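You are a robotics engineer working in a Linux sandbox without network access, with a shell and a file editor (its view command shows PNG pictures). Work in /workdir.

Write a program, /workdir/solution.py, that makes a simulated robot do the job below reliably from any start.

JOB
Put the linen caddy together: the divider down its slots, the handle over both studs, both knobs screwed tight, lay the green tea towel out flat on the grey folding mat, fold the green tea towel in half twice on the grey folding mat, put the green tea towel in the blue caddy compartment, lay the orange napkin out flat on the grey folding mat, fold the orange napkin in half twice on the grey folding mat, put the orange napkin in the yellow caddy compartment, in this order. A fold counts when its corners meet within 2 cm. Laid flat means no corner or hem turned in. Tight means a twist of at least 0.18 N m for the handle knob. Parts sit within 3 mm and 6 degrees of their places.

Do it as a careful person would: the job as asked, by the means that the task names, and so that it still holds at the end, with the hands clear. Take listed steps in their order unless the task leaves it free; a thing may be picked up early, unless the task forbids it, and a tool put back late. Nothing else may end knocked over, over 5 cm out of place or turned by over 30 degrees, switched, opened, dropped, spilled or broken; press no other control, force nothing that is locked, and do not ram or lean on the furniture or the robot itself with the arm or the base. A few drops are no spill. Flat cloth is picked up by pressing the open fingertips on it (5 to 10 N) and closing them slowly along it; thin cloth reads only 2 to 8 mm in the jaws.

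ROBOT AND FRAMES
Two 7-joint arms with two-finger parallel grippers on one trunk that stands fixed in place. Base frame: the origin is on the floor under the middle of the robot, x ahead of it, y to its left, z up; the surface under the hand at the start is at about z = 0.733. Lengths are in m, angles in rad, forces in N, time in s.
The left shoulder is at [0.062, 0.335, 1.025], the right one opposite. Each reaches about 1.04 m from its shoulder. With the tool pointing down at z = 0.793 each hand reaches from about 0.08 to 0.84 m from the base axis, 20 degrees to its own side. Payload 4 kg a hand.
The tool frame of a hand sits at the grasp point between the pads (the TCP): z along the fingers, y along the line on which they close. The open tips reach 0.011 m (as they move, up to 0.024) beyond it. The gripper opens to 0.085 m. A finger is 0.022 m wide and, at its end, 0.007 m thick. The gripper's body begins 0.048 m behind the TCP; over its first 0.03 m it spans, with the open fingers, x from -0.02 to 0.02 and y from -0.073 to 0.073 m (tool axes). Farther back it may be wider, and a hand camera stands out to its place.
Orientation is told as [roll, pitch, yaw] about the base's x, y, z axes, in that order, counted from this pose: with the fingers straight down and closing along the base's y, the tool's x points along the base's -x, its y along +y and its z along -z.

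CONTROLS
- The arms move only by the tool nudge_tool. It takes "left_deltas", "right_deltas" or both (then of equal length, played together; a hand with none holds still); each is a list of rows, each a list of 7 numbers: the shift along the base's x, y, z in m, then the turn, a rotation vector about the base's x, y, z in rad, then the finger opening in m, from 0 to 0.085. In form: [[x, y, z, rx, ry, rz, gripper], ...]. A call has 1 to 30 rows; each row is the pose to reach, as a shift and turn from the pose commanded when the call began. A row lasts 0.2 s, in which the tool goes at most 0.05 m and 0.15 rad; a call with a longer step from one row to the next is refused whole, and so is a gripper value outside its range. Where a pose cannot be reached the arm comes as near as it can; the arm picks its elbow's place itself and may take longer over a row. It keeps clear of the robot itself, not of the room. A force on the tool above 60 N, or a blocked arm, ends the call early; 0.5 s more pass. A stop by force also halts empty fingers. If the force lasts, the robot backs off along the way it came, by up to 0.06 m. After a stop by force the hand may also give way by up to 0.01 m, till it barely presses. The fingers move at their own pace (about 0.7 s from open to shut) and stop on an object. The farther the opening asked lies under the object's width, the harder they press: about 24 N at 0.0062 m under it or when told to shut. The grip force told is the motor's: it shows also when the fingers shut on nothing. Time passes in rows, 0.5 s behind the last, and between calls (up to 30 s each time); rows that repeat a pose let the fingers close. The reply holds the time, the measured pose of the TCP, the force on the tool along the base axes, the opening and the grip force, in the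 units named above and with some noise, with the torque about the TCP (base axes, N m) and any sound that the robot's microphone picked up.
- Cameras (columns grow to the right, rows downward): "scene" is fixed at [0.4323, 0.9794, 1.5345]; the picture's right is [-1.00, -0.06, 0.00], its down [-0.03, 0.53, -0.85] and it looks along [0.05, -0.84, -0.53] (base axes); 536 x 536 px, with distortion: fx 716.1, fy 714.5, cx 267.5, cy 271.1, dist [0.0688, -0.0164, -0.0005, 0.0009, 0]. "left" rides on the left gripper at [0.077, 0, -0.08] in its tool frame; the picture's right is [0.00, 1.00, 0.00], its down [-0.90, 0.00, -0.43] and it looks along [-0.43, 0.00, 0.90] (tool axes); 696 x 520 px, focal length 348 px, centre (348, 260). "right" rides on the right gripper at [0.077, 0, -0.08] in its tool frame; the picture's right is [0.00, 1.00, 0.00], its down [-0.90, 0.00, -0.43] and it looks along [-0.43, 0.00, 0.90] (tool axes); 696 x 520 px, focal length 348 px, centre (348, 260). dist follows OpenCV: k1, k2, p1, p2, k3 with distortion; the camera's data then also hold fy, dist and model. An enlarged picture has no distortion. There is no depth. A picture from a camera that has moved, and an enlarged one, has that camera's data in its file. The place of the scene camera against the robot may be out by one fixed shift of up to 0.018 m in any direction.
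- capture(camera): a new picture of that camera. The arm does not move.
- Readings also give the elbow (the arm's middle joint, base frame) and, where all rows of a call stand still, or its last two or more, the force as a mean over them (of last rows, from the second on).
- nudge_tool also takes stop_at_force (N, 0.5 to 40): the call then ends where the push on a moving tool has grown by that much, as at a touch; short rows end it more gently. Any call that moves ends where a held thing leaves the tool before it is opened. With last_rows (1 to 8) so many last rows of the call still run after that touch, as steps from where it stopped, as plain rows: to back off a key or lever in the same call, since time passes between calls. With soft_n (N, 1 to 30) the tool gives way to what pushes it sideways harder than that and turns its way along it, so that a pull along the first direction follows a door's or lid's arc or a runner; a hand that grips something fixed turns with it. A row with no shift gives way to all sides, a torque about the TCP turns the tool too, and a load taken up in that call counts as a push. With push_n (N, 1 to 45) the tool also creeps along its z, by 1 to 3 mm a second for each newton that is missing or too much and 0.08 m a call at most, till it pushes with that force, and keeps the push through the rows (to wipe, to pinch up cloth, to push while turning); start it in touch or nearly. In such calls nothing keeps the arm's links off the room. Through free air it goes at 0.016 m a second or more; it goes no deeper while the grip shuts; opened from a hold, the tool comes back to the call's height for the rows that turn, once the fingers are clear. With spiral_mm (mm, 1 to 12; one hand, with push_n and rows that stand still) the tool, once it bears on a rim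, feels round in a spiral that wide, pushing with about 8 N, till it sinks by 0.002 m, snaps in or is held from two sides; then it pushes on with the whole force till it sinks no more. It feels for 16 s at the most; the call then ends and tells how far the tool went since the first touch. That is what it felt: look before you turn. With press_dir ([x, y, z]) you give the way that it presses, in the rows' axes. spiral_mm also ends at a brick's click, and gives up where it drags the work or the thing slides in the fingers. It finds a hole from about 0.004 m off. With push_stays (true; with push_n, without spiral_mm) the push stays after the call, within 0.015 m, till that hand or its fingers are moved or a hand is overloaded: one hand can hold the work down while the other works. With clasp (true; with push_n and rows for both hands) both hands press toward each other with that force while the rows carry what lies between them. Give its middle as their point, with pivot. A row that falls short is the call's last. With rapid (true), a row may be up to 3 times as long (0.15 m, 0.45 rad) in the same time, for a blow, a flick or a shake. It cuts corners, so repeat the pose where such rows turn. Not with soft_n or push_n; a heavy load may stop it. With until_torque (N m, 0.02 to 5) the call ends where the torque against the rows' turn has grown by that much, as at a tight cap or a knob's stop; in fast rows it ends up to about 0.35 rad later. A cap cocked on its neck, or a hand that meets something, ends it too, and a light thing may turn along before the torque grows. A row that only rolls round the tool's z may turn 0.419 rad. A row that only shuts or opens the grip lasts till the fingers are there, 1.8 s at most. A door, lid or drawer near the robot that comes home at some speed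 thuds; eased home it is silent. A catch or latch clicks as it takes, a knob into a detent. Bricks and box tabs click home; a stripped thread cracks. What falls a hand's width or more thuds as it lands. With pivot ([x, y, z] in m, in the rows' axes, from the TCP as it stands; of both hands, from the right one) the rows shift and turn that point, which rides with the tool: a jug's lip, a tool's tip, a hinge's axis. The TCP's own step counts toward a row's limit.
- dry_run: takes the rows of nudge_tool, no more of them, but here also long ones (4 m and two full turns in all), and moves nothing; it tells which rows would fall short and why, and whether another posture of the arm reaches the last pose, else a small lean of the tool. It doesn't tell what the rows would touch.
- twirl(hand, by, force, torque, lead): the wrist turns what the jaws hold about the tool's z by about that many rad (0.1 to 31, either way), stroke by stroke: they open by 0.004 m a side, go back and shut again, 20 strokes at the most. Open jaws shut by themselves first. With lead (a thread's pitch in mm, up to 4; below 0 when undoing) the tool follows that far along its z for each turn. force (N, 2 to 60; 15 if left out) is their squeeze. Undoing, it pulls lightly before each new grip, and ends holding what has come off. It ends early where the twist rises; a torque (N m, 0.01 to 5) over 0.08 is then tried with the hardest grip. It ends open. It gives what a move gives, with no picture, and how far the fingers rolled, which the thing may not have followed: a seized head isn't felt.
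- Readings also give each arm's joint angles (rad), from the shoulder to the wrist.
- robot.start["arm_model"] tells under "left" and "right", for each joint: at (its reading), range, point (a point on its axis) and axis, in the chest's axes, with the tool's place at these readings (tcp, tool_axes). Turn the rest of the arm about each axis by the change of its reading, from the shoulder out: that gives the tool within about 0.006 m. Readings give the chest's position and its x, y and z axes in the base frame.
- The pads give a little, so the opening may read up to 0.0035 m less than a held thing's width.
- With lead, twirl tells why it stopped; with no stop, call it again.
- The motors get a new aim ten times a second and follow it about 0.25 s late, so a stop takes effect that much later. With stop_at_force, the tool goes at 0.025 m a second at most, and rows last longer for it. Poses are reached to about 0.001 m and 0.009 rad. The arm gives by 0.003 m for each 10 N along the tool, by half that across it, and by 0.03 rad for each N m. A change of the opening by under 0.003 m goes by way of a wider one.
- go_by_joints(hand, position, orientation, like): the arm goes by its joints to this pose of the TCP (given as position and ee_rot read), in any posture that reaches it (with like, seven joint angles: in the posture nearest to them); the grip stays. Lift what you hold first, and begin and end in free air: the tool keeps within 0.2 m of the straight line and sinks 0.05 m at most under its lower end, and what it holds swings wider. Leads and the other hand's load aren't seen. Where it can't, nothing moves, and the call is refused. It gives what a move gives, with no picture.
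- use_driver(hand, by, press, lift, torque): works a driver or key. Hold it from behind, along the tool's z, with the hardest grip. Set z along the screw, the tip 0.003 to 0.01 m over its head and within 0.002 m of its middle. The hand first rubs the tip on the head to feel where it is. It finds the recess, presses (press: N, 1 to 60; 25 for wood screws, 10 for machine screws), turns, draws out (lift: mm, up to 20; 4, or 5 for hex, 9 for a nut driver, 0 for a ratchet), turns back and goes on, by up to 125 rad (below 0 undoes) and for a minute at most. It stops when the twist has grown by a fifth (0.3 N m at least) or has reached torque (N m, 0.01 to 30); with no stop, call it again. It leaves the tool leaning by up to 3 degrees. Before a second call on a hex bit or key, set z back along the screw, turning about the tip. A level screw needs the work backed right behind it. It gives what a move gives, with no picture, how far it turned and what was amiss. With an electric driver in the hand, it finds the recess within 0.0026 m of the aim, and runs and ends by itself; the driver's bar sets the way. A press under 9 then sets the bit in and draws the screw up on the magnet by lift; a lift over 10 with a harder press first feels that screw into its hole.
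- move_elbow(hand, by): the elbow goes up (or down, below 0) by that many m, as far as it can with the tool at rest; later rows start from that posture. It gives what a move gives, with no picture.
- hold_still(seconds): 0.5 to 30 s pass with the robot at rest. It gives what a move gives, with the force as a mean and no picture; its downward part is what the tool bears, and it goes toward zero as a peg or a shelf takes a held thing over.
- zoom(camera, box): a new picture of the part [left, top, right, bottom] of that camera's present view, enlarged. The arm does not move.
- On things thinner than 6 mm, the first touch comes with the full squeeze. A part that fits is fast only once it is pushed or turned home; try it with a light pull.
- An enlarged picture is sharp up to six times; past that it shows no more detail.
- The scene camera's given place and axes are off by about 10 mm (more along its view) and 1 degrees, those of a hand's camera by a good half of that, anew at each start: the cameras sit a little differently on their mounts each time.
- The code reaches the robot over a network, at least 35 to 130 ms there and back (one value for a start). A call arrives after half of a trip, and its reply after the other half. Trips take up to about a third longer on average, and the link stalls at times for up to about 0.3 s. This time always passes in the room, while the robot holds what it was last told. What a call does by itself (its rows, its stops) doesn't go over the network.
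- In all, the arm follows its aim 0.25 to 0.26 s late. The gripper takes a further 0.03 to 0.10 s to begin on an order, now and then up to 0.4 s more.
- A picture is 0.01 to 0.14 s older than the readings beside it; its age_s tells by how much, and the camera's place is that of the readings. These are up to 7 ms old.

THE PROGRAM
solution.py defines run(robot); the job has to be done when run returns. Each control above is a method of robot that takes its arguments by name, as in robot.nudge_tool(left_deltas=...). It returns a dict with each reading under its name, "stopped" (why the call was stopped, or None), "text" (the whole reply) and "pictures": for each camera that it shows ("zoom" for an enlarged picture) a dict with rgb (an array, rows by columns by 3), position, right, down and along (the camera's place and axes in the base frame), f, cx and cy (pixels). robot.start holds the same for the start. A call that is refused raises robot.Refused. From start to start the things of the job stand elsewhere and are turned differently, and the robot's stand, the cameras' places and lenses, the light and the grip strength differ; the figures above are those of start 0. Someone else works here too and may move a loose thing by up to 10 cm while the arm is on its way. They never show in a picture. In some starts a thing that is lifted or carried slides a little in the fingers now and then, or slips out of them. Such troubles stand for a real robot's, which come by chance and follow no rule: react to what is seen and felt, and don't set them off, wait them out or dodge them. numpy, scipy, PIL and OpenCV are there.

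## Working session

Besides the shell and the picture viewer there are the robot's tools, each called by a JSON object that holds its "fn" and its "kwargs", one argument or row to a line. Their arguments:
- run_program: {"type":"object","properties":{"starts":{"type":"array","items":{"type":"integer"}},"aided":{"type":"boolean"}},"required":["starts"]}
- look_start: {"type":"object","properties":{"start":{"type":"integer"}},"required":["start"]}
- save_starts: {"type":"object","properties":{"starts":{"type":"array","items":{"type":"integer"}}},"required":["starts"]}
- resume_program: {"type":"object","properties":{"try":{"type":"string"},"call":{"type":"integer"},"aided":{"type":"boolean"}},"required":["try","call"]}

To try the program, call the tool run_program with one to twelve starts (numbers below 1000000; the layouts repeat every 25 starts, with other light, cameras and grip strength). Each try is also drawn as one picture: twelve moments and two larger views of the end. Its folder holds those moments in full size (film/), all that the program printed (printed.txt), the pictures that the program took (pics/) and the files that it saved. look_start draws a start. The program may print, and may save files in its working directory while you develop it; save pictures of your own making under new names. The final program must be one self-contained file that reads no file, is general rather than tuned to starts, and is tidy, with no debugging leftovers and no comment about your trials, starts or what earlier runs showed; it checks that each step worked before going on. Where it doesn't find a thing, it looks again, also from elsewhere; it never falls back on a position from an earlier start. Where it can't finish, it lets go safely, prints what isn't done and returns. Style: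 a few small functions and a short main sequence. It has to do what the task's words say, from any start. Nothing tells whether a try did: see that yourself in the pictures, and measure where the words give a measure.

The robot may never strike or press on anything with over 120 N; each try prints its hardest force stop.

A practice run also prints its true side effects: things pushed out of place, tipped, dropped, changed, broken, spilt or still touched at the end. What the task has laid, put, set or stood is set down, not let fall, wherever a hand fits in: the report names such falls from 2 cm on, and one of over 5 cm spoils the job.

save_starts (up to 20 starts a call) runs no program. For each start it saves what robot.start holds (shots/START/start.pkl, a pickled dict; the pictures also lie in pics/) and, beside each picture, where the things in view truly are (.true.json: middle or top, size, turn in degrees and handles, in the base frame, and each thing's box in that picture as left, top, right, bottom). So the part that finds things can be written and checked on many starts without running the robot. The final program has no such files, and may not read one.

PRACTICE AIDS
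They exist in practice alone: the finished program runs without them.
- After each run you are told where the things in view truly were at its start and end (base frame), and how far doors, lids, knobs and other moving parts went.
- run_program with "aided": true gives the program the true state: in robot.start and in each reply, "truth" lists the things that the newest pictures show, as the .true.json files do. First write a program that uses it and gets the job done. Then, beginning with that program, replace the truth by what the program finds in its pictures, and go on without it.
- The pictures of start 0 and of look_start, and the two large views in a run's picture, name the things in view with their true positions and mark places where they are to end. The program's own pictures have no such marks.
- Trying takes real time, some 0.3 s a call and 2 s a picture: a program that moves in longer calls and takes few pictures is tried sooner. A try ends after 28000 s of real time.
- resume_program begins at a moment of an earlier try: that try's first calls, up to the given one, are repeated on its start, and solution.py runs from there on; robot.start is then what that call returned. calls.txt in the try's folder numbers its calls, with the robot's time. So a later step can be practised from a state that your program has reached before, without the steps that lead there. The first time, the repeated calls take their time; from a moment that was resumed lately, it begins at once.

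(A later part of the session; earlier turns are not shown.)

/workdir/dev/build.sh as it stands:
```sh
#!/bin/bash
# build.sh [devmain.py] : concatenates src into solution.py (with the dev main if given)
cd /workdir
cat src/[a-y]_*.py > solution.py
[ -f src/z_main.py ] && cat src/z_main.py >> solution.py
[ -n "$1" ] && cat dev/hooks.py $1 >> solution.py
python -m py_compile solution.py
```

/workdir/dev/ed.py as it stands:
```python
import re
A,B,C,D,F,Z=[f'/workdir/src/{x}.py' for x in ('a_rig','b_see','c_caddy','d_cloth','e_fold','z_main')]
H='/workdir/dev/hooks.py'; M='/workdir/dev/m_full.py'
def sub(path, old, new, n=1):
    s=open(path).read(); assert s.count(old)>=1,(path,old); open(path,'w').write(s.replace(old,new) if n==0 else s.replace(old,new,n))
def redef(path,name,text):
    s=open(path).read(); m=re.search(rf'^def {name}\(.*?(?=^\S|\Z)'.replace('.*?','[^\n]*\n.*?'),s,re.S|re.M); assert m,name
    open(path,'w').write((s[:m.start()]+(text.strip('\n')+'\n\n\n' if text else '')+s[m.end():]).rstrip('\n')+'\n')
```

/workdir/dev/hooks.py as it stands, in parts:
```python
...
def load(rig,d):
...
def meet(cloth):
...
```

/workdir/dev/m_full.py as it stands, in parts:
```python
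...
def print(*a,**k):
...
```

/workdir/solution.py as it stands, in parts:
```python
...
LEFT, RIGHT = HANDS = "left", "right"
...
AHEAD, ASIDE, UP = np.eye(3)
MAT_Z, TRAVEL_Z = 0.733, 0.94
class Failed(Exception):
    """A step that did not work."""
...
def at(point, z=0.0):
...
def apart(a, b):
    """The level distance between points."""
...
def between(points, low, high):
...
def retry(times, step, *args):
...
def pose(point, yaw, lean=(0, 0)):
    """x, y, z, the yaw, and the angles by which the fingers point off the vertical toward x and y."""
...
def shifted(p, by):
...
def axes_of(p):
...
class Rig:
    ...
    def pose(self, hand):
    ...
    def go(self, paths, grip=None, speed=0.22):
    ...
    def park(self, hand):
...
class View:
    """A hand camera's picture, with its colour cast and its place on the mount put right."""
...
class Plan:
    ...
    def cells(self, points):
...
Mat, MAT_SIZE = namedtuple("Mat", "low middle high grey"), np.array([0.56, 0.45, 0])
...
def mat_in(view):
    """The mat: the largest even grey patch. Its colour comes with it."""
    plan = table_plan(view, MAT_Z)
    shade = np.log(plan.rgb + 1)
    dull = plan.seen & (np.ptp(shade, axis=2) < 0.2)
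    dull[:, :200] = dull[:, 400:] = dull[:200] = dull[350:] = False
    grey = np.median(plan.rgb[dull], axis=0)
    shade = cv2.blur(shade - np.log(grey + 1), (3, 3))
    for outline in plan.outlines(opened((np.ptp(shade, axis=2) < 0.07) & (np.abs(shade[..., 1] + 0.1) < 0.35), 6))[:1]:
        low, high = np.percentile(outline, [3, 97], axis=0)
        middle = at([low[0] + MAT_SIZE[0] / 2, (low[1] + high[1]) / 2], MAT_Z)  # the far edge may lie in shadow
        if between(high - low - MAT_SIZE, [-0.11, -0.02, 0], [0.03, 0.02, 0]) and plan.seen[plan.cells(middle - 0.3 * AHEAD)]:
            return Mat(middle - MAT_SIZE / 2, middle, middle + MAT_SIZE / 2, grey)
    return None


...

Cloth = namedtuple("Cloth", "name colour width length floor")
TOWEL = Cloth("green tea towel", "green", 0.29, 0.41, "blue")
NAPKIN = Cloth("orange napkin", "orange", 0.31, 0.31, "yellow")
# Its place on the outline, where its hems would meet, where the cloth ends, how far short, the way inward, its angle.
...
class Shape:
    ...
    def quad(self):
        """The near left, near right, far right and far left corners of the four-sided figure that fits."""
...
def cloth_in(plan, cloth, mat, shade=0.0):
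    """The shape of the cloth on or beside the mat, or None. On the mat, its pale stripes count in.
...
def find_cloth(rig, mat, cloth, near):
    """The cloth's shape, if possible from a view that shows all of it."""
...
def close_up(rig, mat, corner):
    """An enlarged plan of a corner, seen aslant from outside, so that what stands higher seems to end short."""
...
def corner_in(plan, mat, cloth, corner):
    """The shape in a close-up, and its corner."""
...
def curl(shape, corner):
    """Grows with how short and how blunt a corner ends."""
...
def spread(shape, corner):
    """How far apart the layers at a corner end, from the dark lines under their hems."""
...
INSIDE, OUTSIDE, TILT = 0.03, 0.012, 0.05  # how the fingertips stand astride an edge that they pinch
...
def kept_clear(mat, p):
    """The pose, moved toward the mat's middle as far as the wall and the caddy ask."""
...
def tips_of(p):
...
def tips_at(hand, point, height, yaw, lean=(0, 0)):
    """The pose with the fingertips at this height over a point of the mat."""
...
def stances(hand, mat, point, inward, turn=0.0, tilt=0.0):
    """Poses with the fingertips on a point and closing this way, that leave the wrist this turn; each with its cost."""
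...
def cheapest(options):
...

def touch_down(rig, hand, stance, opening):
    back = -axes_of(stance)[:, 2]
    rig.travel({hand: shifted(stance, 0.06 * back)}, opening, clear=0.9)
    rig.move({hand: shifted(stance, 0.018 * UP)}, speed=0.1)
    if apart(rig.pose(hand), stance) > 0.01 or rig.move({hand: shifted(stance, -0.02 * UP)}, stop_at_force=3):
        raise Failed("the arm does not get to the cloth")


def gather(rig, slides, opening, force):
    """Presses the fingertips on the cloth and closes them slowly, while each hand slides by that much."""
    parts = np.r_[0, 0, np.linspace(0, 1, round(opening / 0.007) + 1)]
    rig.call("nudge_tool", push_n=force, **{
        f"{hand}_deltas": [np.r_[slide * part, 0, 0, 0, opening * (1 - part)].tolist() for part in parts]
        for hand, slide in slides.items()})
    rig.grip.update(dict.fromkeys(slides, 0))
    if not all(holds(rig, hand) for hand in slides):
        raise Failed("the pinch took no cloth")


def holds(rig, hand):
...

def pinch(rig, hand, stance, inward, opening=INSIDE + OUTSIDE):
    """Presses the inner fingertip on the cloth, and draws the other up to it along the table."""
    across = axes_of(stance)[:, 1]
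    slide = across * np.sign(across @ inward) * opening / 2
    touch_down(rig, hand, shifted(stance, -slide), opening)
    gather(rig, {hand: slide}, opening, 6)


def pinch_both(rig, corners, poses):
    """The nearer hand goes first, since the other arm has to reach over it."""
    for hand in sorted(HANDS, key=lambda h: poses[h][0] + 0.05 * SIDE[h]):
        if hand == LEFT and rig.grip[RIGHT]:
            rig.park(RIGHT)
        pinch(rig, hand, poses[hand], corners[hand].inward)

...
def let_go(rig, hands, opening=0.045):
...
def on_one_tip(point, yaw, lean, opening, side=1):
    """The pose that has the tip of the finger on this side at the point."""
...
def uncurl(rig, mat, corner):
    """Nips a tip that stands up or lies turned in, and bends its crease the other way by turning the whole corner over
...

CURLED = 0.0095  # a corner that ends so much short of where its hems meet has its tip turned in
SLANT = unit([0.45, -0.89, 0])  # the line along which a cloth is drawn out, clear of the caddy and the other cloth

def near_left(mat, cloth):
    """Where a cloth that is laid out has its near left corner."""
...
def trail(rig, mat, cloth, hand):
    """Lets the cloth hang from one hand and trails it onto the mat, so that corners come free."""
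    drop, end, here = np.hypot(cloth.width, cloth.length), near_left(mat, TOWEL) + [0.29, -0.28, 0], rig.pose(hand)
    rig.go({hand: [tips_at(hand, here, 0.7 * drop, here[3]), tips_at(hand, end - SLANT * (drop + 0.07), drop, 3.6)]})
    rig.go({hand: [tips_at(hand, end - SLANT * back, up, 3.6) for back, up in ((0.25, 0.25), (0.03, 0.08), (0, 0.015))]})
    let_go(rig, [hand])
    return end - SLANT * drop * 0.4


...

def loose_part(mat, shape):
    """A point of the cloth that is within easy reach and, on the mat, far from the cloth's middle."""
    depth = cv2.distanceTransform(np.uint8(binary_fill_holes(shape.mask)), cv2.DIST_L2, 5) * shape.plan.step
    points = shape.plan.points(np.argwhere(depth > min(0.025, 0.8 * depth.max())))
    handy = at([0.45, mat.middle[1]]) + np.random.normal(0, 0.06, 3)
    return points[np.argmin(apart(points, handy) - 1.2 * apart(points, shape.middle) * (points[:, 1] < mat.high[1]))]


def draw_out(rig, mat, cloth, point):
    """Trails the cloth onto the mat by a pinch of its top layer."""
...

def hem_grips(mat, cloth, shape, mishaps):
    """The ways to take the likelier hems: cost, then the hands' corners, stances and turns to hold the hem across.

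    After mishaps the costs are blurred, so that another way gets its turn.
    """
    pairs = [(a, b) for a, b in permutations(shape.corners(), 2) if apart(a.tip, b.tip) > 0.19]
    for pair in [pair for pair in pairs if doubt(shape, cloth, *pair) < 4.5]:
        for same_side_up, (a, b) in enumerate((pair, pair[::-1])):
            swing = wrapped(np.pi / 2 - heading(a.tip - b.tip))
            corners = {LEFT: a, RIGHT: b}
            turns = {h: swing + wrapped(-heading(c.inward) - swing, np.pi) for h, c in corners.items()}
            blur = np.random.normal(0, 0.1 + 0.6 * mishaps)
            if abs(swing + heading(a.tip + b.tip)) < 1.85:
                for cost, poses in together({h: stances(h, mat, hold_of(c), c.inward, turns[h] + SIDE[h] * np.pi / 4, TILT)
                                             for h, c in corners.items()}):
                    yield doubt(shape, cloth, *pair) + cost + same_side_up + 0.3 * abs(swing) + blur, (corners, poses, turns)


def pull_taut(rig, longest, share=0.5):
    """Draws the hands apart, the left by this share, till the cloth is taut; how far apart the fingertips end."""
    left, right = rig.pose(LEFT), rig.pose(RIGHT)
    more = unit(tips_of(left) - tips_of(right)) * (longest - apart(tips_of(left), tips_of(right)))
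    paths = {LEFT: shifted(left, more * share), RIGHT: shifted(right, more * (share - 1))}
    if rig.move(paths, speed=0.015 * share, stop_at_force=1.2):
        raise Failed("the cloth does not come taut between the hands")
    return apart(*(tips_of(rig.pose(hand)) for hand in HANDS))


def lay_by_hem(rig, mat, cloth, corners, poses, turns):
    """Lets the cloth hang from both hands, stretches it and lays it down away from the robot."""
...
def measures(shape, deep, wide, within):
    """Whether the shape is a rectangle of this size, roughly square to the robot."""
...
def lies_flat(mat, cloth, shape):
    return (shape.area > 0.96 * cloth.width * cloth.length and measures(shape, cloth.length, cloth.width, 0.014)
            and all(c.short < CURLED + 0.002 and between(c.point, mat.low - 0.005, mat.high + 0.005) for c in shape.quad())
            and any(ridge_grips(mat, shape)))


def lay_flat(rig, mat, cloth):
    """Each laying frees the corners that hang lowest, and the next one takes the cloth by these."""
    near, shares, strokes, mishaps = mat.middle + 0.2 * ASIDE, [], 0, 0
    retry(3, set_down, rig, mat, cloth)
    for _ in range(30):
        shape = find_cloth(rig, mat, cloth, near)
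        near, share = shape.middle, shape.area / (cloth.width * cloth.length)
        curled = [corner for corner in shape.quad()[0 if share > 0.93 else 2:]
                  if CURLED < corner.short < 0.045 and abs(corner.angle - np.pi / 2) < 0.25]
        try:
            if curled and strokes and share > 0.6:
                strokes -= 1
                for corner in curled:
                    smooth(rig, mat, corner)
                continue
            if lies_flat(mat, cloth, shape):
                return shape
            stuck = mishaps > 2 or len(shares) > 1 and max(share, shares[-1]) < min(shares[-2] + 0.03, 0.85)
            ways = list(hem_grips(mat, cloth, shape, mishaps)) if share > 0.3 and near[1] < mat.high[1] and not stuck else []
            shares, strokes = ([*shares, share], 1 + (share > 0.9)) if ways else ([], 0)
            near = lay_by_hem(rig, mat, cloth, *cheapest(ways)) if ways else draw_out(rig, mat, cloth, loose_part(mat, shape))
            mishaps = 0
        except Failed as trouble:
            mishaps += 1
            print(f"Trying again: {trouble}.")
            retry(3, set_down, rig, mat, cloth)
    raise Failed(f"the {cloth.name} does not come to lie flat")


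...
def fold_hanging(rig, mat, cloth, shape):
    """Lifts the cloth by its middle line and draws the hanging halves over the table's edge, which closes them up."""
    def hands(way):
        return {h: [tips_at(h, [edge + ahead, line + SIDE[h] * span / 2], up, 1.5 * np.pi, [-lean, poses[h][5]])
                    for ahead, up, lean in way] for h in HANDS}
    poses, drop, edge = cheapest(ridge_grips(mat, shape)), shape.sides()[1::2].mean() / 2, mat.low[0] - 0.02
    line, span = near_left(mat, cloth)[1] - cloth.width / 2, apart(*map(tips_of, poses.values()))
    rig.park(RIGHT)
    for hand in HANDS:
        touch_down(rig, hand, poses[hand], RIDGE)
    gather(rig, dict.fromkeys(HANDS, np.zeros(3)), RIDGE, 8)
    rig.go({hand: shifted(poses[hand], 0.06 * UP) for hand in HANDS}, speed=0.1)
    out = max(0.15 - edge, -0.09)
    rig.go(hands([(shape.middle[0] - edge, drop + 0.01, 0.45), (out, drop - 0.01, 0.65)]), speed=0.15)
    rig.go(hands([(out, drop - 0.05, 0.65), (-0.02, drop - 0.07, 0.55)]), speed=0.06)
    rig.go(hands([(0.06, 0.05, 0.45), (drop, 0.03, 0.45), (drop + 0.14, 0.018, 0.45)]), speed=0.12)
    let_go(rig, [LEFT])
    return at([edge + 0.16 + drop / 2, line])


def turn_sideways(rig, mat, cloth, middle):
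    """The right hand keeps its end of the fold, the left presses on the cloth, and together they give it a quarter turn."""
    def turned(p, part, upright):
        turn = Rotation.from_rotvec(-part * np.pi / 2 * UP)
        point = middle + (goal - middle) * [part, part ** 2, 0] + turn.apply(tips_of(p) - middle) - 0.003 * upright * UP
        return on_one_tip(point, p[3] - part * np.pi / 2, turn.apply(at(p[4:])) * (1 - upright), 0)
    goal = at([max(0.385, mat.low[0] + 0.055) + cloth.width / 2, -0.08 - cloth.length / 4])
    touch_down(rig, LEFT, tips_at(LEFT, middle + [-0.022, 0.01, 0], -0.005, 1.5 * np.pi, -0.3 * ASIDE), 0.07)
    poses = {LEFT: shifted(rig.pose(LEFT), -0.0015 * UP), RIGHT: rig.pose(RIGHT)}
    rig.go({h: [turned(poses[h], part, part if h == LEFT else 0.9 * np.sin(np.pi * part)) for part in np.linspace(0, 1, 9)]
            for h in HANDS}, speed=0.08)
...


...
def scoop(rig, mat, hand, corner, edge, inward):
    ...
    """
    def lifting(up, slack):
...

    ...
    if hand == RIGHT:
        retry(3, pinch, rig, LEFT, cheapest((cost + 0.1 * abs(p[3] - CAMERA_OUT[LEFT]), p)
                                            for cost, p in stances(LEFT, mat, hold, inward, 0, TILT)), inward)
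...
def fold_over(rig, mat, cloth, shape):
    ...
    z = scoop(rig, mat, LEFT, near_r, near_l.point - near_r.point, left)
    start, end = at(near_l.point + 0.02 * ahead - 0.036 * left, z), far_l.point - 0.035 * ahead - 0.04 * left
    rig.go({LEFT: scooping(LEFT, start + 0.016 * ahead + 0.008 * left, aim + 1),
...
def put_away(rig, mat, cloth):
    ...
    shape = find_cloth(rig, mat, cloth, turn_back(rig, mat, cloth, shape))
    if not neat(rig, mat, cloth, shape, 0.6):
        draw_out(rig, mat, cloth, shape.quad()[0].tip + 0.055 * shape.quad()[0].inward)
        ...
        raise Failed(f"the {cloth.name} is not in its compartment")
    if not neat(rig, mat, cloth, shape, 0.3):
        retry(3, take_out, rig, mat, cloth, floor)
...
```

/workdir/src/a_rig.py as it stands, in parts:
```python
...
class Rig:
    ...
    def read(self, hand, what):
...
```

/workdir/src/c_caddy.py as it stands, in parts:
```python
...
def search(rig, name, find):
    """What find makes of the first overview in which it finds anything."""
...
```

View /workdir/view/a.png

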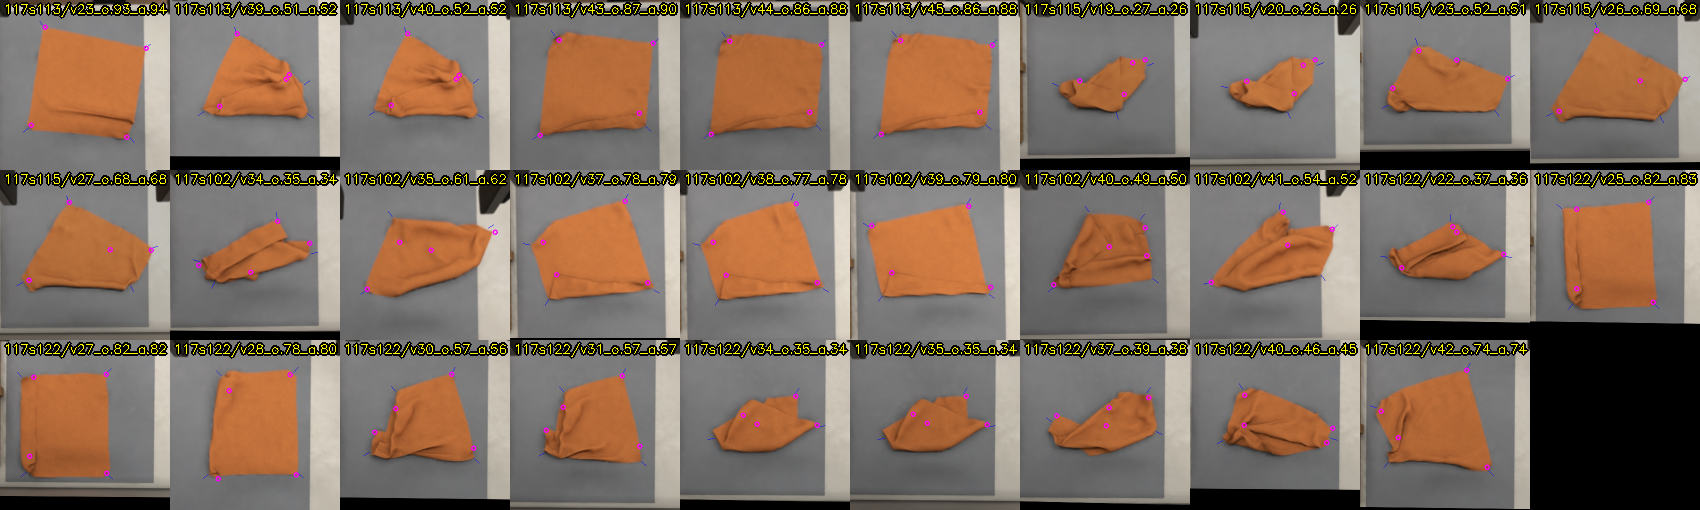

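```bash
cd /workdir; python - <<'E'
import sys; sys.path.insert(0,'/workdir/dev')
from ed import *
sub(D,'''Cloth = namedtuple("Cloth", "name colour width length floor")
TOWEL = Cloth("green tea towel", "green", 0.29, 0.41, "blue")
NAPKIN = Cloth("orange napkin", "orange", 0.31, 0.31, "yellow")''','''Cloth = namedtuple("Cloth", "name colour width length floor spring")  # spring: how far a folded half slips back
TOWEL = Cloth("green tea towel", "green", 0.29, 0.41, "blue", 0.009)
NAPKIN = Cloth("orange napkin", "orange", 0.31, 0.31, "yellow", 0.0)''')
sub(F,'far_l.point - 0.035 * ahead - 0.04 * left','far_l.point + (cloth.spring - 0.035) * ahead - 0.04 * left')
sub(F,'[part, part ** 2, 0]','[part, part ** 3, 0]')
sub(F,'-0.0015 * UP), RIGHT','-0.0027 * UP), RIGHT')
sub(F,'near_left(mat, cloth)[1] - cloth.width / 2, apart','mat.high[1] - 0.195, apart')
sub(F,'''    rig.go({hand: shifted(poses[hand], 0.06 * UP) for hand in HANDS}, speed=0.1)
''','''    for up in (0.02, 0.06):
        rig.go({hand: shifted(poses[hand], up * UP) for hand in HANDS}, speed=0.1)
        check_hold(rig, HANDS)
''')
sub(D,'''    if not all(holds(rig, hand) for hand in slides):
        raise Failed("the pinch took no cloth")
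''','''    check_hold(rig, slides)
''')
sub(D,'''def pinch(rig''','''def check_hold(rig, hands):
    if not all(holds(rig, hand) for hand in hands):
        raise Failed("the pinch took no cloth")


def pinch(rig''')
redef(D,'pinch','''
def pinch(rig, hand, stance, inward, opening=INSIDE + OUTSIDE):
    """Presses the inner fingertip on the cloth, and draws the other up to it. If that misses, a deeper pinch follows."""
    across = axes_of(stance)[:, 1]
    slide = across * np.sign(across @ inward) * opening / 2
    touch_down(rig, hand, shifted(stance, -slide), opening)
    try:
        gather(rig, {hand: slide}, opening, 6)
    except Failed:
        flat = stance[4:] - inward[:2] * (stance[4:] @ inward[:2])
        rig.go({hand: shifted(stance, 0.02 * UP)})
        touch_down(rig, hand, on_one_tip(tips_of(stance) - 0.5 * slide, stance[3], flat, 0), opening, 0)
        gather(rig, {hand: slide}, opening, 9)
''')
sub(D,'def touch_down(rig, hand, stance, opening):','def touch_down(rig, hand, stance, opening, clear=0.9):')
sub(D,'opening, clear=0.9)\n    rig.move','opening, clear)\n    rig.move')
sub(F,'retry(3, pinch, rig, LEFT','retry(2, pinch, rig, LEFT')
sub(D,'tips_at(hand, here, 0.7 * drop, here[3])','tips_at(hand, here, max(0.7 * drop, tips_of(here)[2] - MAT_Z), here[3])')
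sub(D,'''stop_at_force=1.2):
        raise''','''stop_at_force=1.2):
        rig.go({LEFT: left, RIGHT: right})
        raise''')
redef(D,'loose_part','''
def inner_points(shape):
    """The points that lie well inside a shape."""
    inside = cv2.fillPoly(np.zeros(shape.mask.shape, np.uint8), [np.int32(shape.plan.cells(shape.outline)[::-1]).T], 1)
    depth = cv2.distanceTransform(inside, cv2.DIST_L2, 5) * shape.plan.step
    return shape.plan.points(np.argwhere(depth > min(0.025, 0.8 * depth.max())))


def off(points, shape):
    """How far points are from a shape, if there is one."""
    return apart(points[:, None], shape.outline[::5]).min(axis=1) if shape else np.ones(len(points))


def loose_part(mat, shape, other):
    """A point of the cloth that is within easy reach, clear of the other cloth and, on the mat, far from the middle."""
    points, handy = inner_points(shape), at([0.45, mat.middle[1]]) + np.random.normal(0, 0.06, 3)
    cost = apart(points, handy) - 1.2 * apart(points, shape.middle) * (points[:, 1] < mat.high[1])
    return points[np.argmin(cost - 5 * np.minimum(off(points, other), 0.07))]


def move_aside(rig, mat, other, shape):
    """Draws the nearest part of the other cloth away, toward the back of the table beside the mat."""
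    points = inner_points(other)
    point = points[np.argmin(np.abs(off(points, shape) - 0.05) + 0.2 * apart(points, mat.middle))]
    rig.park(RIGHT)
    pinch(rig, LEFT, cheapest(stances(LEFT, mat, point + 0.02 * ASIDE, ASIDE)), ASIDE, 0.04)
    end, yaw = mat.high + [-0.06, 0.15, 0], rig.pose(LEFT)[3]
    rig.go({LEFT: [kept_clear(mat, tips_at(LEFT, p, up, yaw, 0.4 * AHEAD)) for p, up in ((point, 0.1), (end, 0.1), (end, 0.03))]})
    let_go(rig, [LEFT])
''')
sub(D,'''def hem_grips(mat, cloth, shape, mishaps):''','''def hem_grips(mat, cloth, shape, idle):''')
sub(D,'After mishaps the costs are blurred, so that another way gets its turn.','After idle rounds the costs are blurred, so that another way gets its turn.')
sub(D,'blur = np.random.normal(0, 0.1 + 0.6 * mishaps)','blur = np.random.normal(-0.6 * abs(swing) * (idle % 2), 0.1 + 0.3 * idle)')
sub(D,'CURLED = 0.0095  # a corner that ends so much short of where its hems meet has its tip turned in\n','')
sub(D,'c.short < CURLED + 0.002 and','c.short < 0.014 and')
redef(D,'lay_flat','''
def tidy_corner(rig, mat, cloth, corner):
    """Looks at a corner from close by, and uncurls it if need be. True once it lies flat."""
    nipped = corner.short < 0.024 or corner.short < 0.05 and uncurl(rig, mat, corner)
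    for limit in (0.01, 0.013, 0.014, 0.014):
        shape, corner = corner_in(close_up(rig, mat, corner), mat, cloth, corner)
        if curl(shape, corner) < limit:
            return True
        if not nipped:
            break
        nipped = uncurl(rig, mat, corner)
    return False


def lay_flat(rig, mat, cloth):
    """Each laying frees the corners that hang lowest, and the next one takes the cloth by these."""
    near, best, idle = mat.middle + 0.2 * ASIDE, 0, 0
    for _ in range(40):
        retry(3, set_down, rig, mat, cloth)
        shape = find_cloth(rig, mat, cloth, near)
        other = cloth_in(shape.plan, NAPKIN, mat) if cloth is TOWEL else None
        near, share = shape.middle, shape.area / (cloth.width * cloth.length)
        best, idle = (share, 0) if share > best + 0.03 else (best, idle + 1)
        try:
            if near[1] < mat.high[1] and off(shape.outline, other).min() < 0.035:
                move_aside(rig, mat, other, shape)
                best = 0
                continue
            if share > 0.91:
                lengthwise = measures(shape, cloth.length, cloth.width, 0.045)
                tidy = [tidy_corner(rig, mat, cloth, c) for c in shape.quad() if lengthwise or c.short > 0.012]
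                shape = find_cloth(rig, mat, cloth, near)
                if all(tidy) and lies_flat(mat, cloth, shape):
                    return shape
            ways = list(hem_grips(mat, cloth, shape, idle)) if share > 0.3 + 0.14 * idle and near[1] < mat.high[1] else []
            if ways:
                near = lay_by_hem(rig, mat, cloth, *cheapest(ways))
            else:
                near = draw_out(rig, mat, cloth, loose_part(mat, shape, other))
            best = min(best, 0.88) if ways else 0
        except Failed as trouble:
            print(f"Trying again: {trouble}.")
    raise Failed(f"the {cloth.name} does not come to lie flat")
''')
redef(F,'neat','''
def neat(rig, mat, cloth, shape):
    """Whether a folded cloth has the size that it should, and its four corners meet."""
    corner = shape.quad()[0]
    return (measures(shape, cloth.length / 2, cloth.width / 2, 0.012)
            and spread(*corner_in(close_up(rig, mat, corner), mat, cloth, corner)) < 0.0195)
''')
sub(Z,'neat(rig, mat, cloth, shape, 0.6)','neat(rig, mat, cloth, shape)')
sub(Z,'neat(rig, mat, cloth, shape, 0.3)','measures(shape, length, width, 0.03)')
sub(C,'''        if between(high - low - MAT_SIZE, [-0.11, -0.02, 0], [0.03, 0.02, 0]) and plan.seen[plan.cells(middle - 0.3 * AHEAD)]:''','''        edge_seen = plan.seen[plan.cells(middle - 0.29 * AHEAD + np.outer(np.arange(-0.2, 0.21, 0.02), ASIDE))].mean()
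        if between(high - low - MAT_SIZE, [-0.11, -0.02, 0], [0.03, 0.02, 0]) and edge_seen > 0.5:''')
E
dev/build.sh; ls runs/117_start107/pics | head -4; cat > /tmp/t.py <<'E'
import sys,glob,json; sys.path.insert(0,'/workdir')
from solution import *
for d in sorted(glob.glob('/workdir/runs/11[27]_*')):
    o=[]
    for f in sorted(glob.glob(d+'/pics/*right.png'))[1:4]:
        j=json.load(open(f[:-3]+'json')); j={k:np.array(v) for k,v in j.items()}; j['rgb']=cv2.imread(f)[...,::-1]
        m=mat_in(View(j,np.zeros(6),np.ones(3))); o.append(m and np.rint(m.middle[:2]*1000).astype(int).tolist())
    print(d[-3:],*o,end=' | ')
E
python /tmp/t.py; echo; grep -n "left the tool\|no longer\|thud\|held thing" runs/117_start{114,115,100}/log.txt | cut -c1-60 | head; cat runs/117_start{114,115,100}/printed.txt | grep -c . 
```

```text
000_left.json
000_left.png
000_right.json
000_right.png
100 [552, -181] [554, -181] None | 101 [648, -187] [648, -187] None | 102 [558, -184] [558, -184] [554, -179] | 107 None None [498, -179] | 109 None None None | 110 None None None | 111 [606, -280] None None | 113 [600, -192] [602, -192] None | 115 None None None | 116 [540, -183] [540, -184] None | 118 [564, -228] [564, -229] None | 122 [550, -176] [550, -176] [550, -178] | 100 [554, -181] [552, -181] None | 101 [648, -187] [648, -187] None | 102 [558, -184] [558, -184] [554, -179] | 106 [652, -192] [652, -192] None | 107 None None None | 110 None None None | 111 None None [506, -279] | 113 [602, -192] [602, -192] None | 114 [592, -176] [592, -177] None | 115 None None [502, -234] | 118 [564, -229] [532, -229] [564, -229] | 122 [550, -176] [550, -176] [550, -178] | 
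runs/117_start114/log.txt:112:112 t=196.5 (0.8s) nudge_tool 
runs/117_start114/log.txt:437:436 t=918.8 (5.1s) nudge_tool 
runs/117_start115/log.txt:57:57 t=112.6 (1.3s) nudge_tool {'
runs/117_start115/log.txt:163:162 t=304.3 (1.8s) nudge_tool 
runs/117_start100/log.txt:76:76 t=140.9 (3.0s) nudge_tool {'
runs/117_start100/log.txt:132:131 t=256.6 (8.5s) nudge_tool 
6
```

```bash
cd /workdir; python - <<'E'
import glob,re,collections
# all part slips seen in assembly phases so far
n=0;tot=set();hit={}
for f in sorted(glob.glob('runs/*/log.txt')):
    L=open(f).read().split('\n')
    if not any('# assembled' in l or 'twirl' in l for l in L): continue
    s=f.split('start')[1].split('/')[0]; tot.add(s); last=''; prev=''
    for l in L:
        if '# assembled' in l or "'push_n': 6" in l: break
        if 'the held' in l or 'thud' in l:
            m=re.search(r'R p(\[.*?\]).* o([\d.]+)',l); p=re.search(r'R p(\[.*?\]).* o([\d.]+)',prev)
            if m and p: hit.setdefault(s,[]).append(f"{f[5:8]}@{l.split()[0]} w{float(p[2])*1000:.0f} z{eval(p[1])[2]:.2f}->{[round(x,2) for x in eval(m[1])]}{' thud' if 'thud' in l else ''}")
        if 'R p[' in l: prev=l
print(len(tot),sorted(map(int,tot)))
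for s,v in hit.items(): print(s,v[:5])
E
grep -h -m1 "the held" runs/117_start100/log.txt | cut -c150-520
```

```text
30 [0, 1, 2, 3, 4, 5, 6, 7, 9, 11, 13, 18, 20, 100, 101, 102, 103, 106, 107, 109, 110, 111, 113, 114, 115, 116, 118, 120, 122, 124]
3 ['005@48 w0 z0.78->[0.63, -0.37, 0.82]', '040@43 w0 z0.93->[0.56, -0.54, 0.93]']
20 ['037@41 w15 z0.78->[0.51, -0.59, 0.93] thud', '079@78 w30 z0.76->[0.5, -0.63, 0.96] thud']
1 ['079@57 w26 z0.76->[0.74, -0.36, 0.96]']
120 ['098@199 w26 z0.76->[0.34, -0.22, 0.96]']
100 ['112@40 w15 z0.78->[0.61, -0.33, 0.96]', '112@50 w56 z0.85->[0.2, -0.65, 0.85] thud', '117@76 w30 z0.76->[0.57, -0.65, 0.96] thud']
116 ['112@42 w16 z0.78->[0.56, -0.55, 0.93] thud', '112@43 w0 z0.93->[0.56, -0.55, 0.93]']
114 ['117@112 w26 z0.85->[0.25, -0.65, 0.85] thud']
115 ['117@57 w15 z0.78->[0.58, -0.31, 0.96]']
.972 STOP:stopped in row 16 (right hand): the held thing left the tool; the commanded pose is now the measured one {'heard': 'thud','stopped in row 16 (right hand)': 'the held thing left the tool; the commanded pose is now the measured one'}
```

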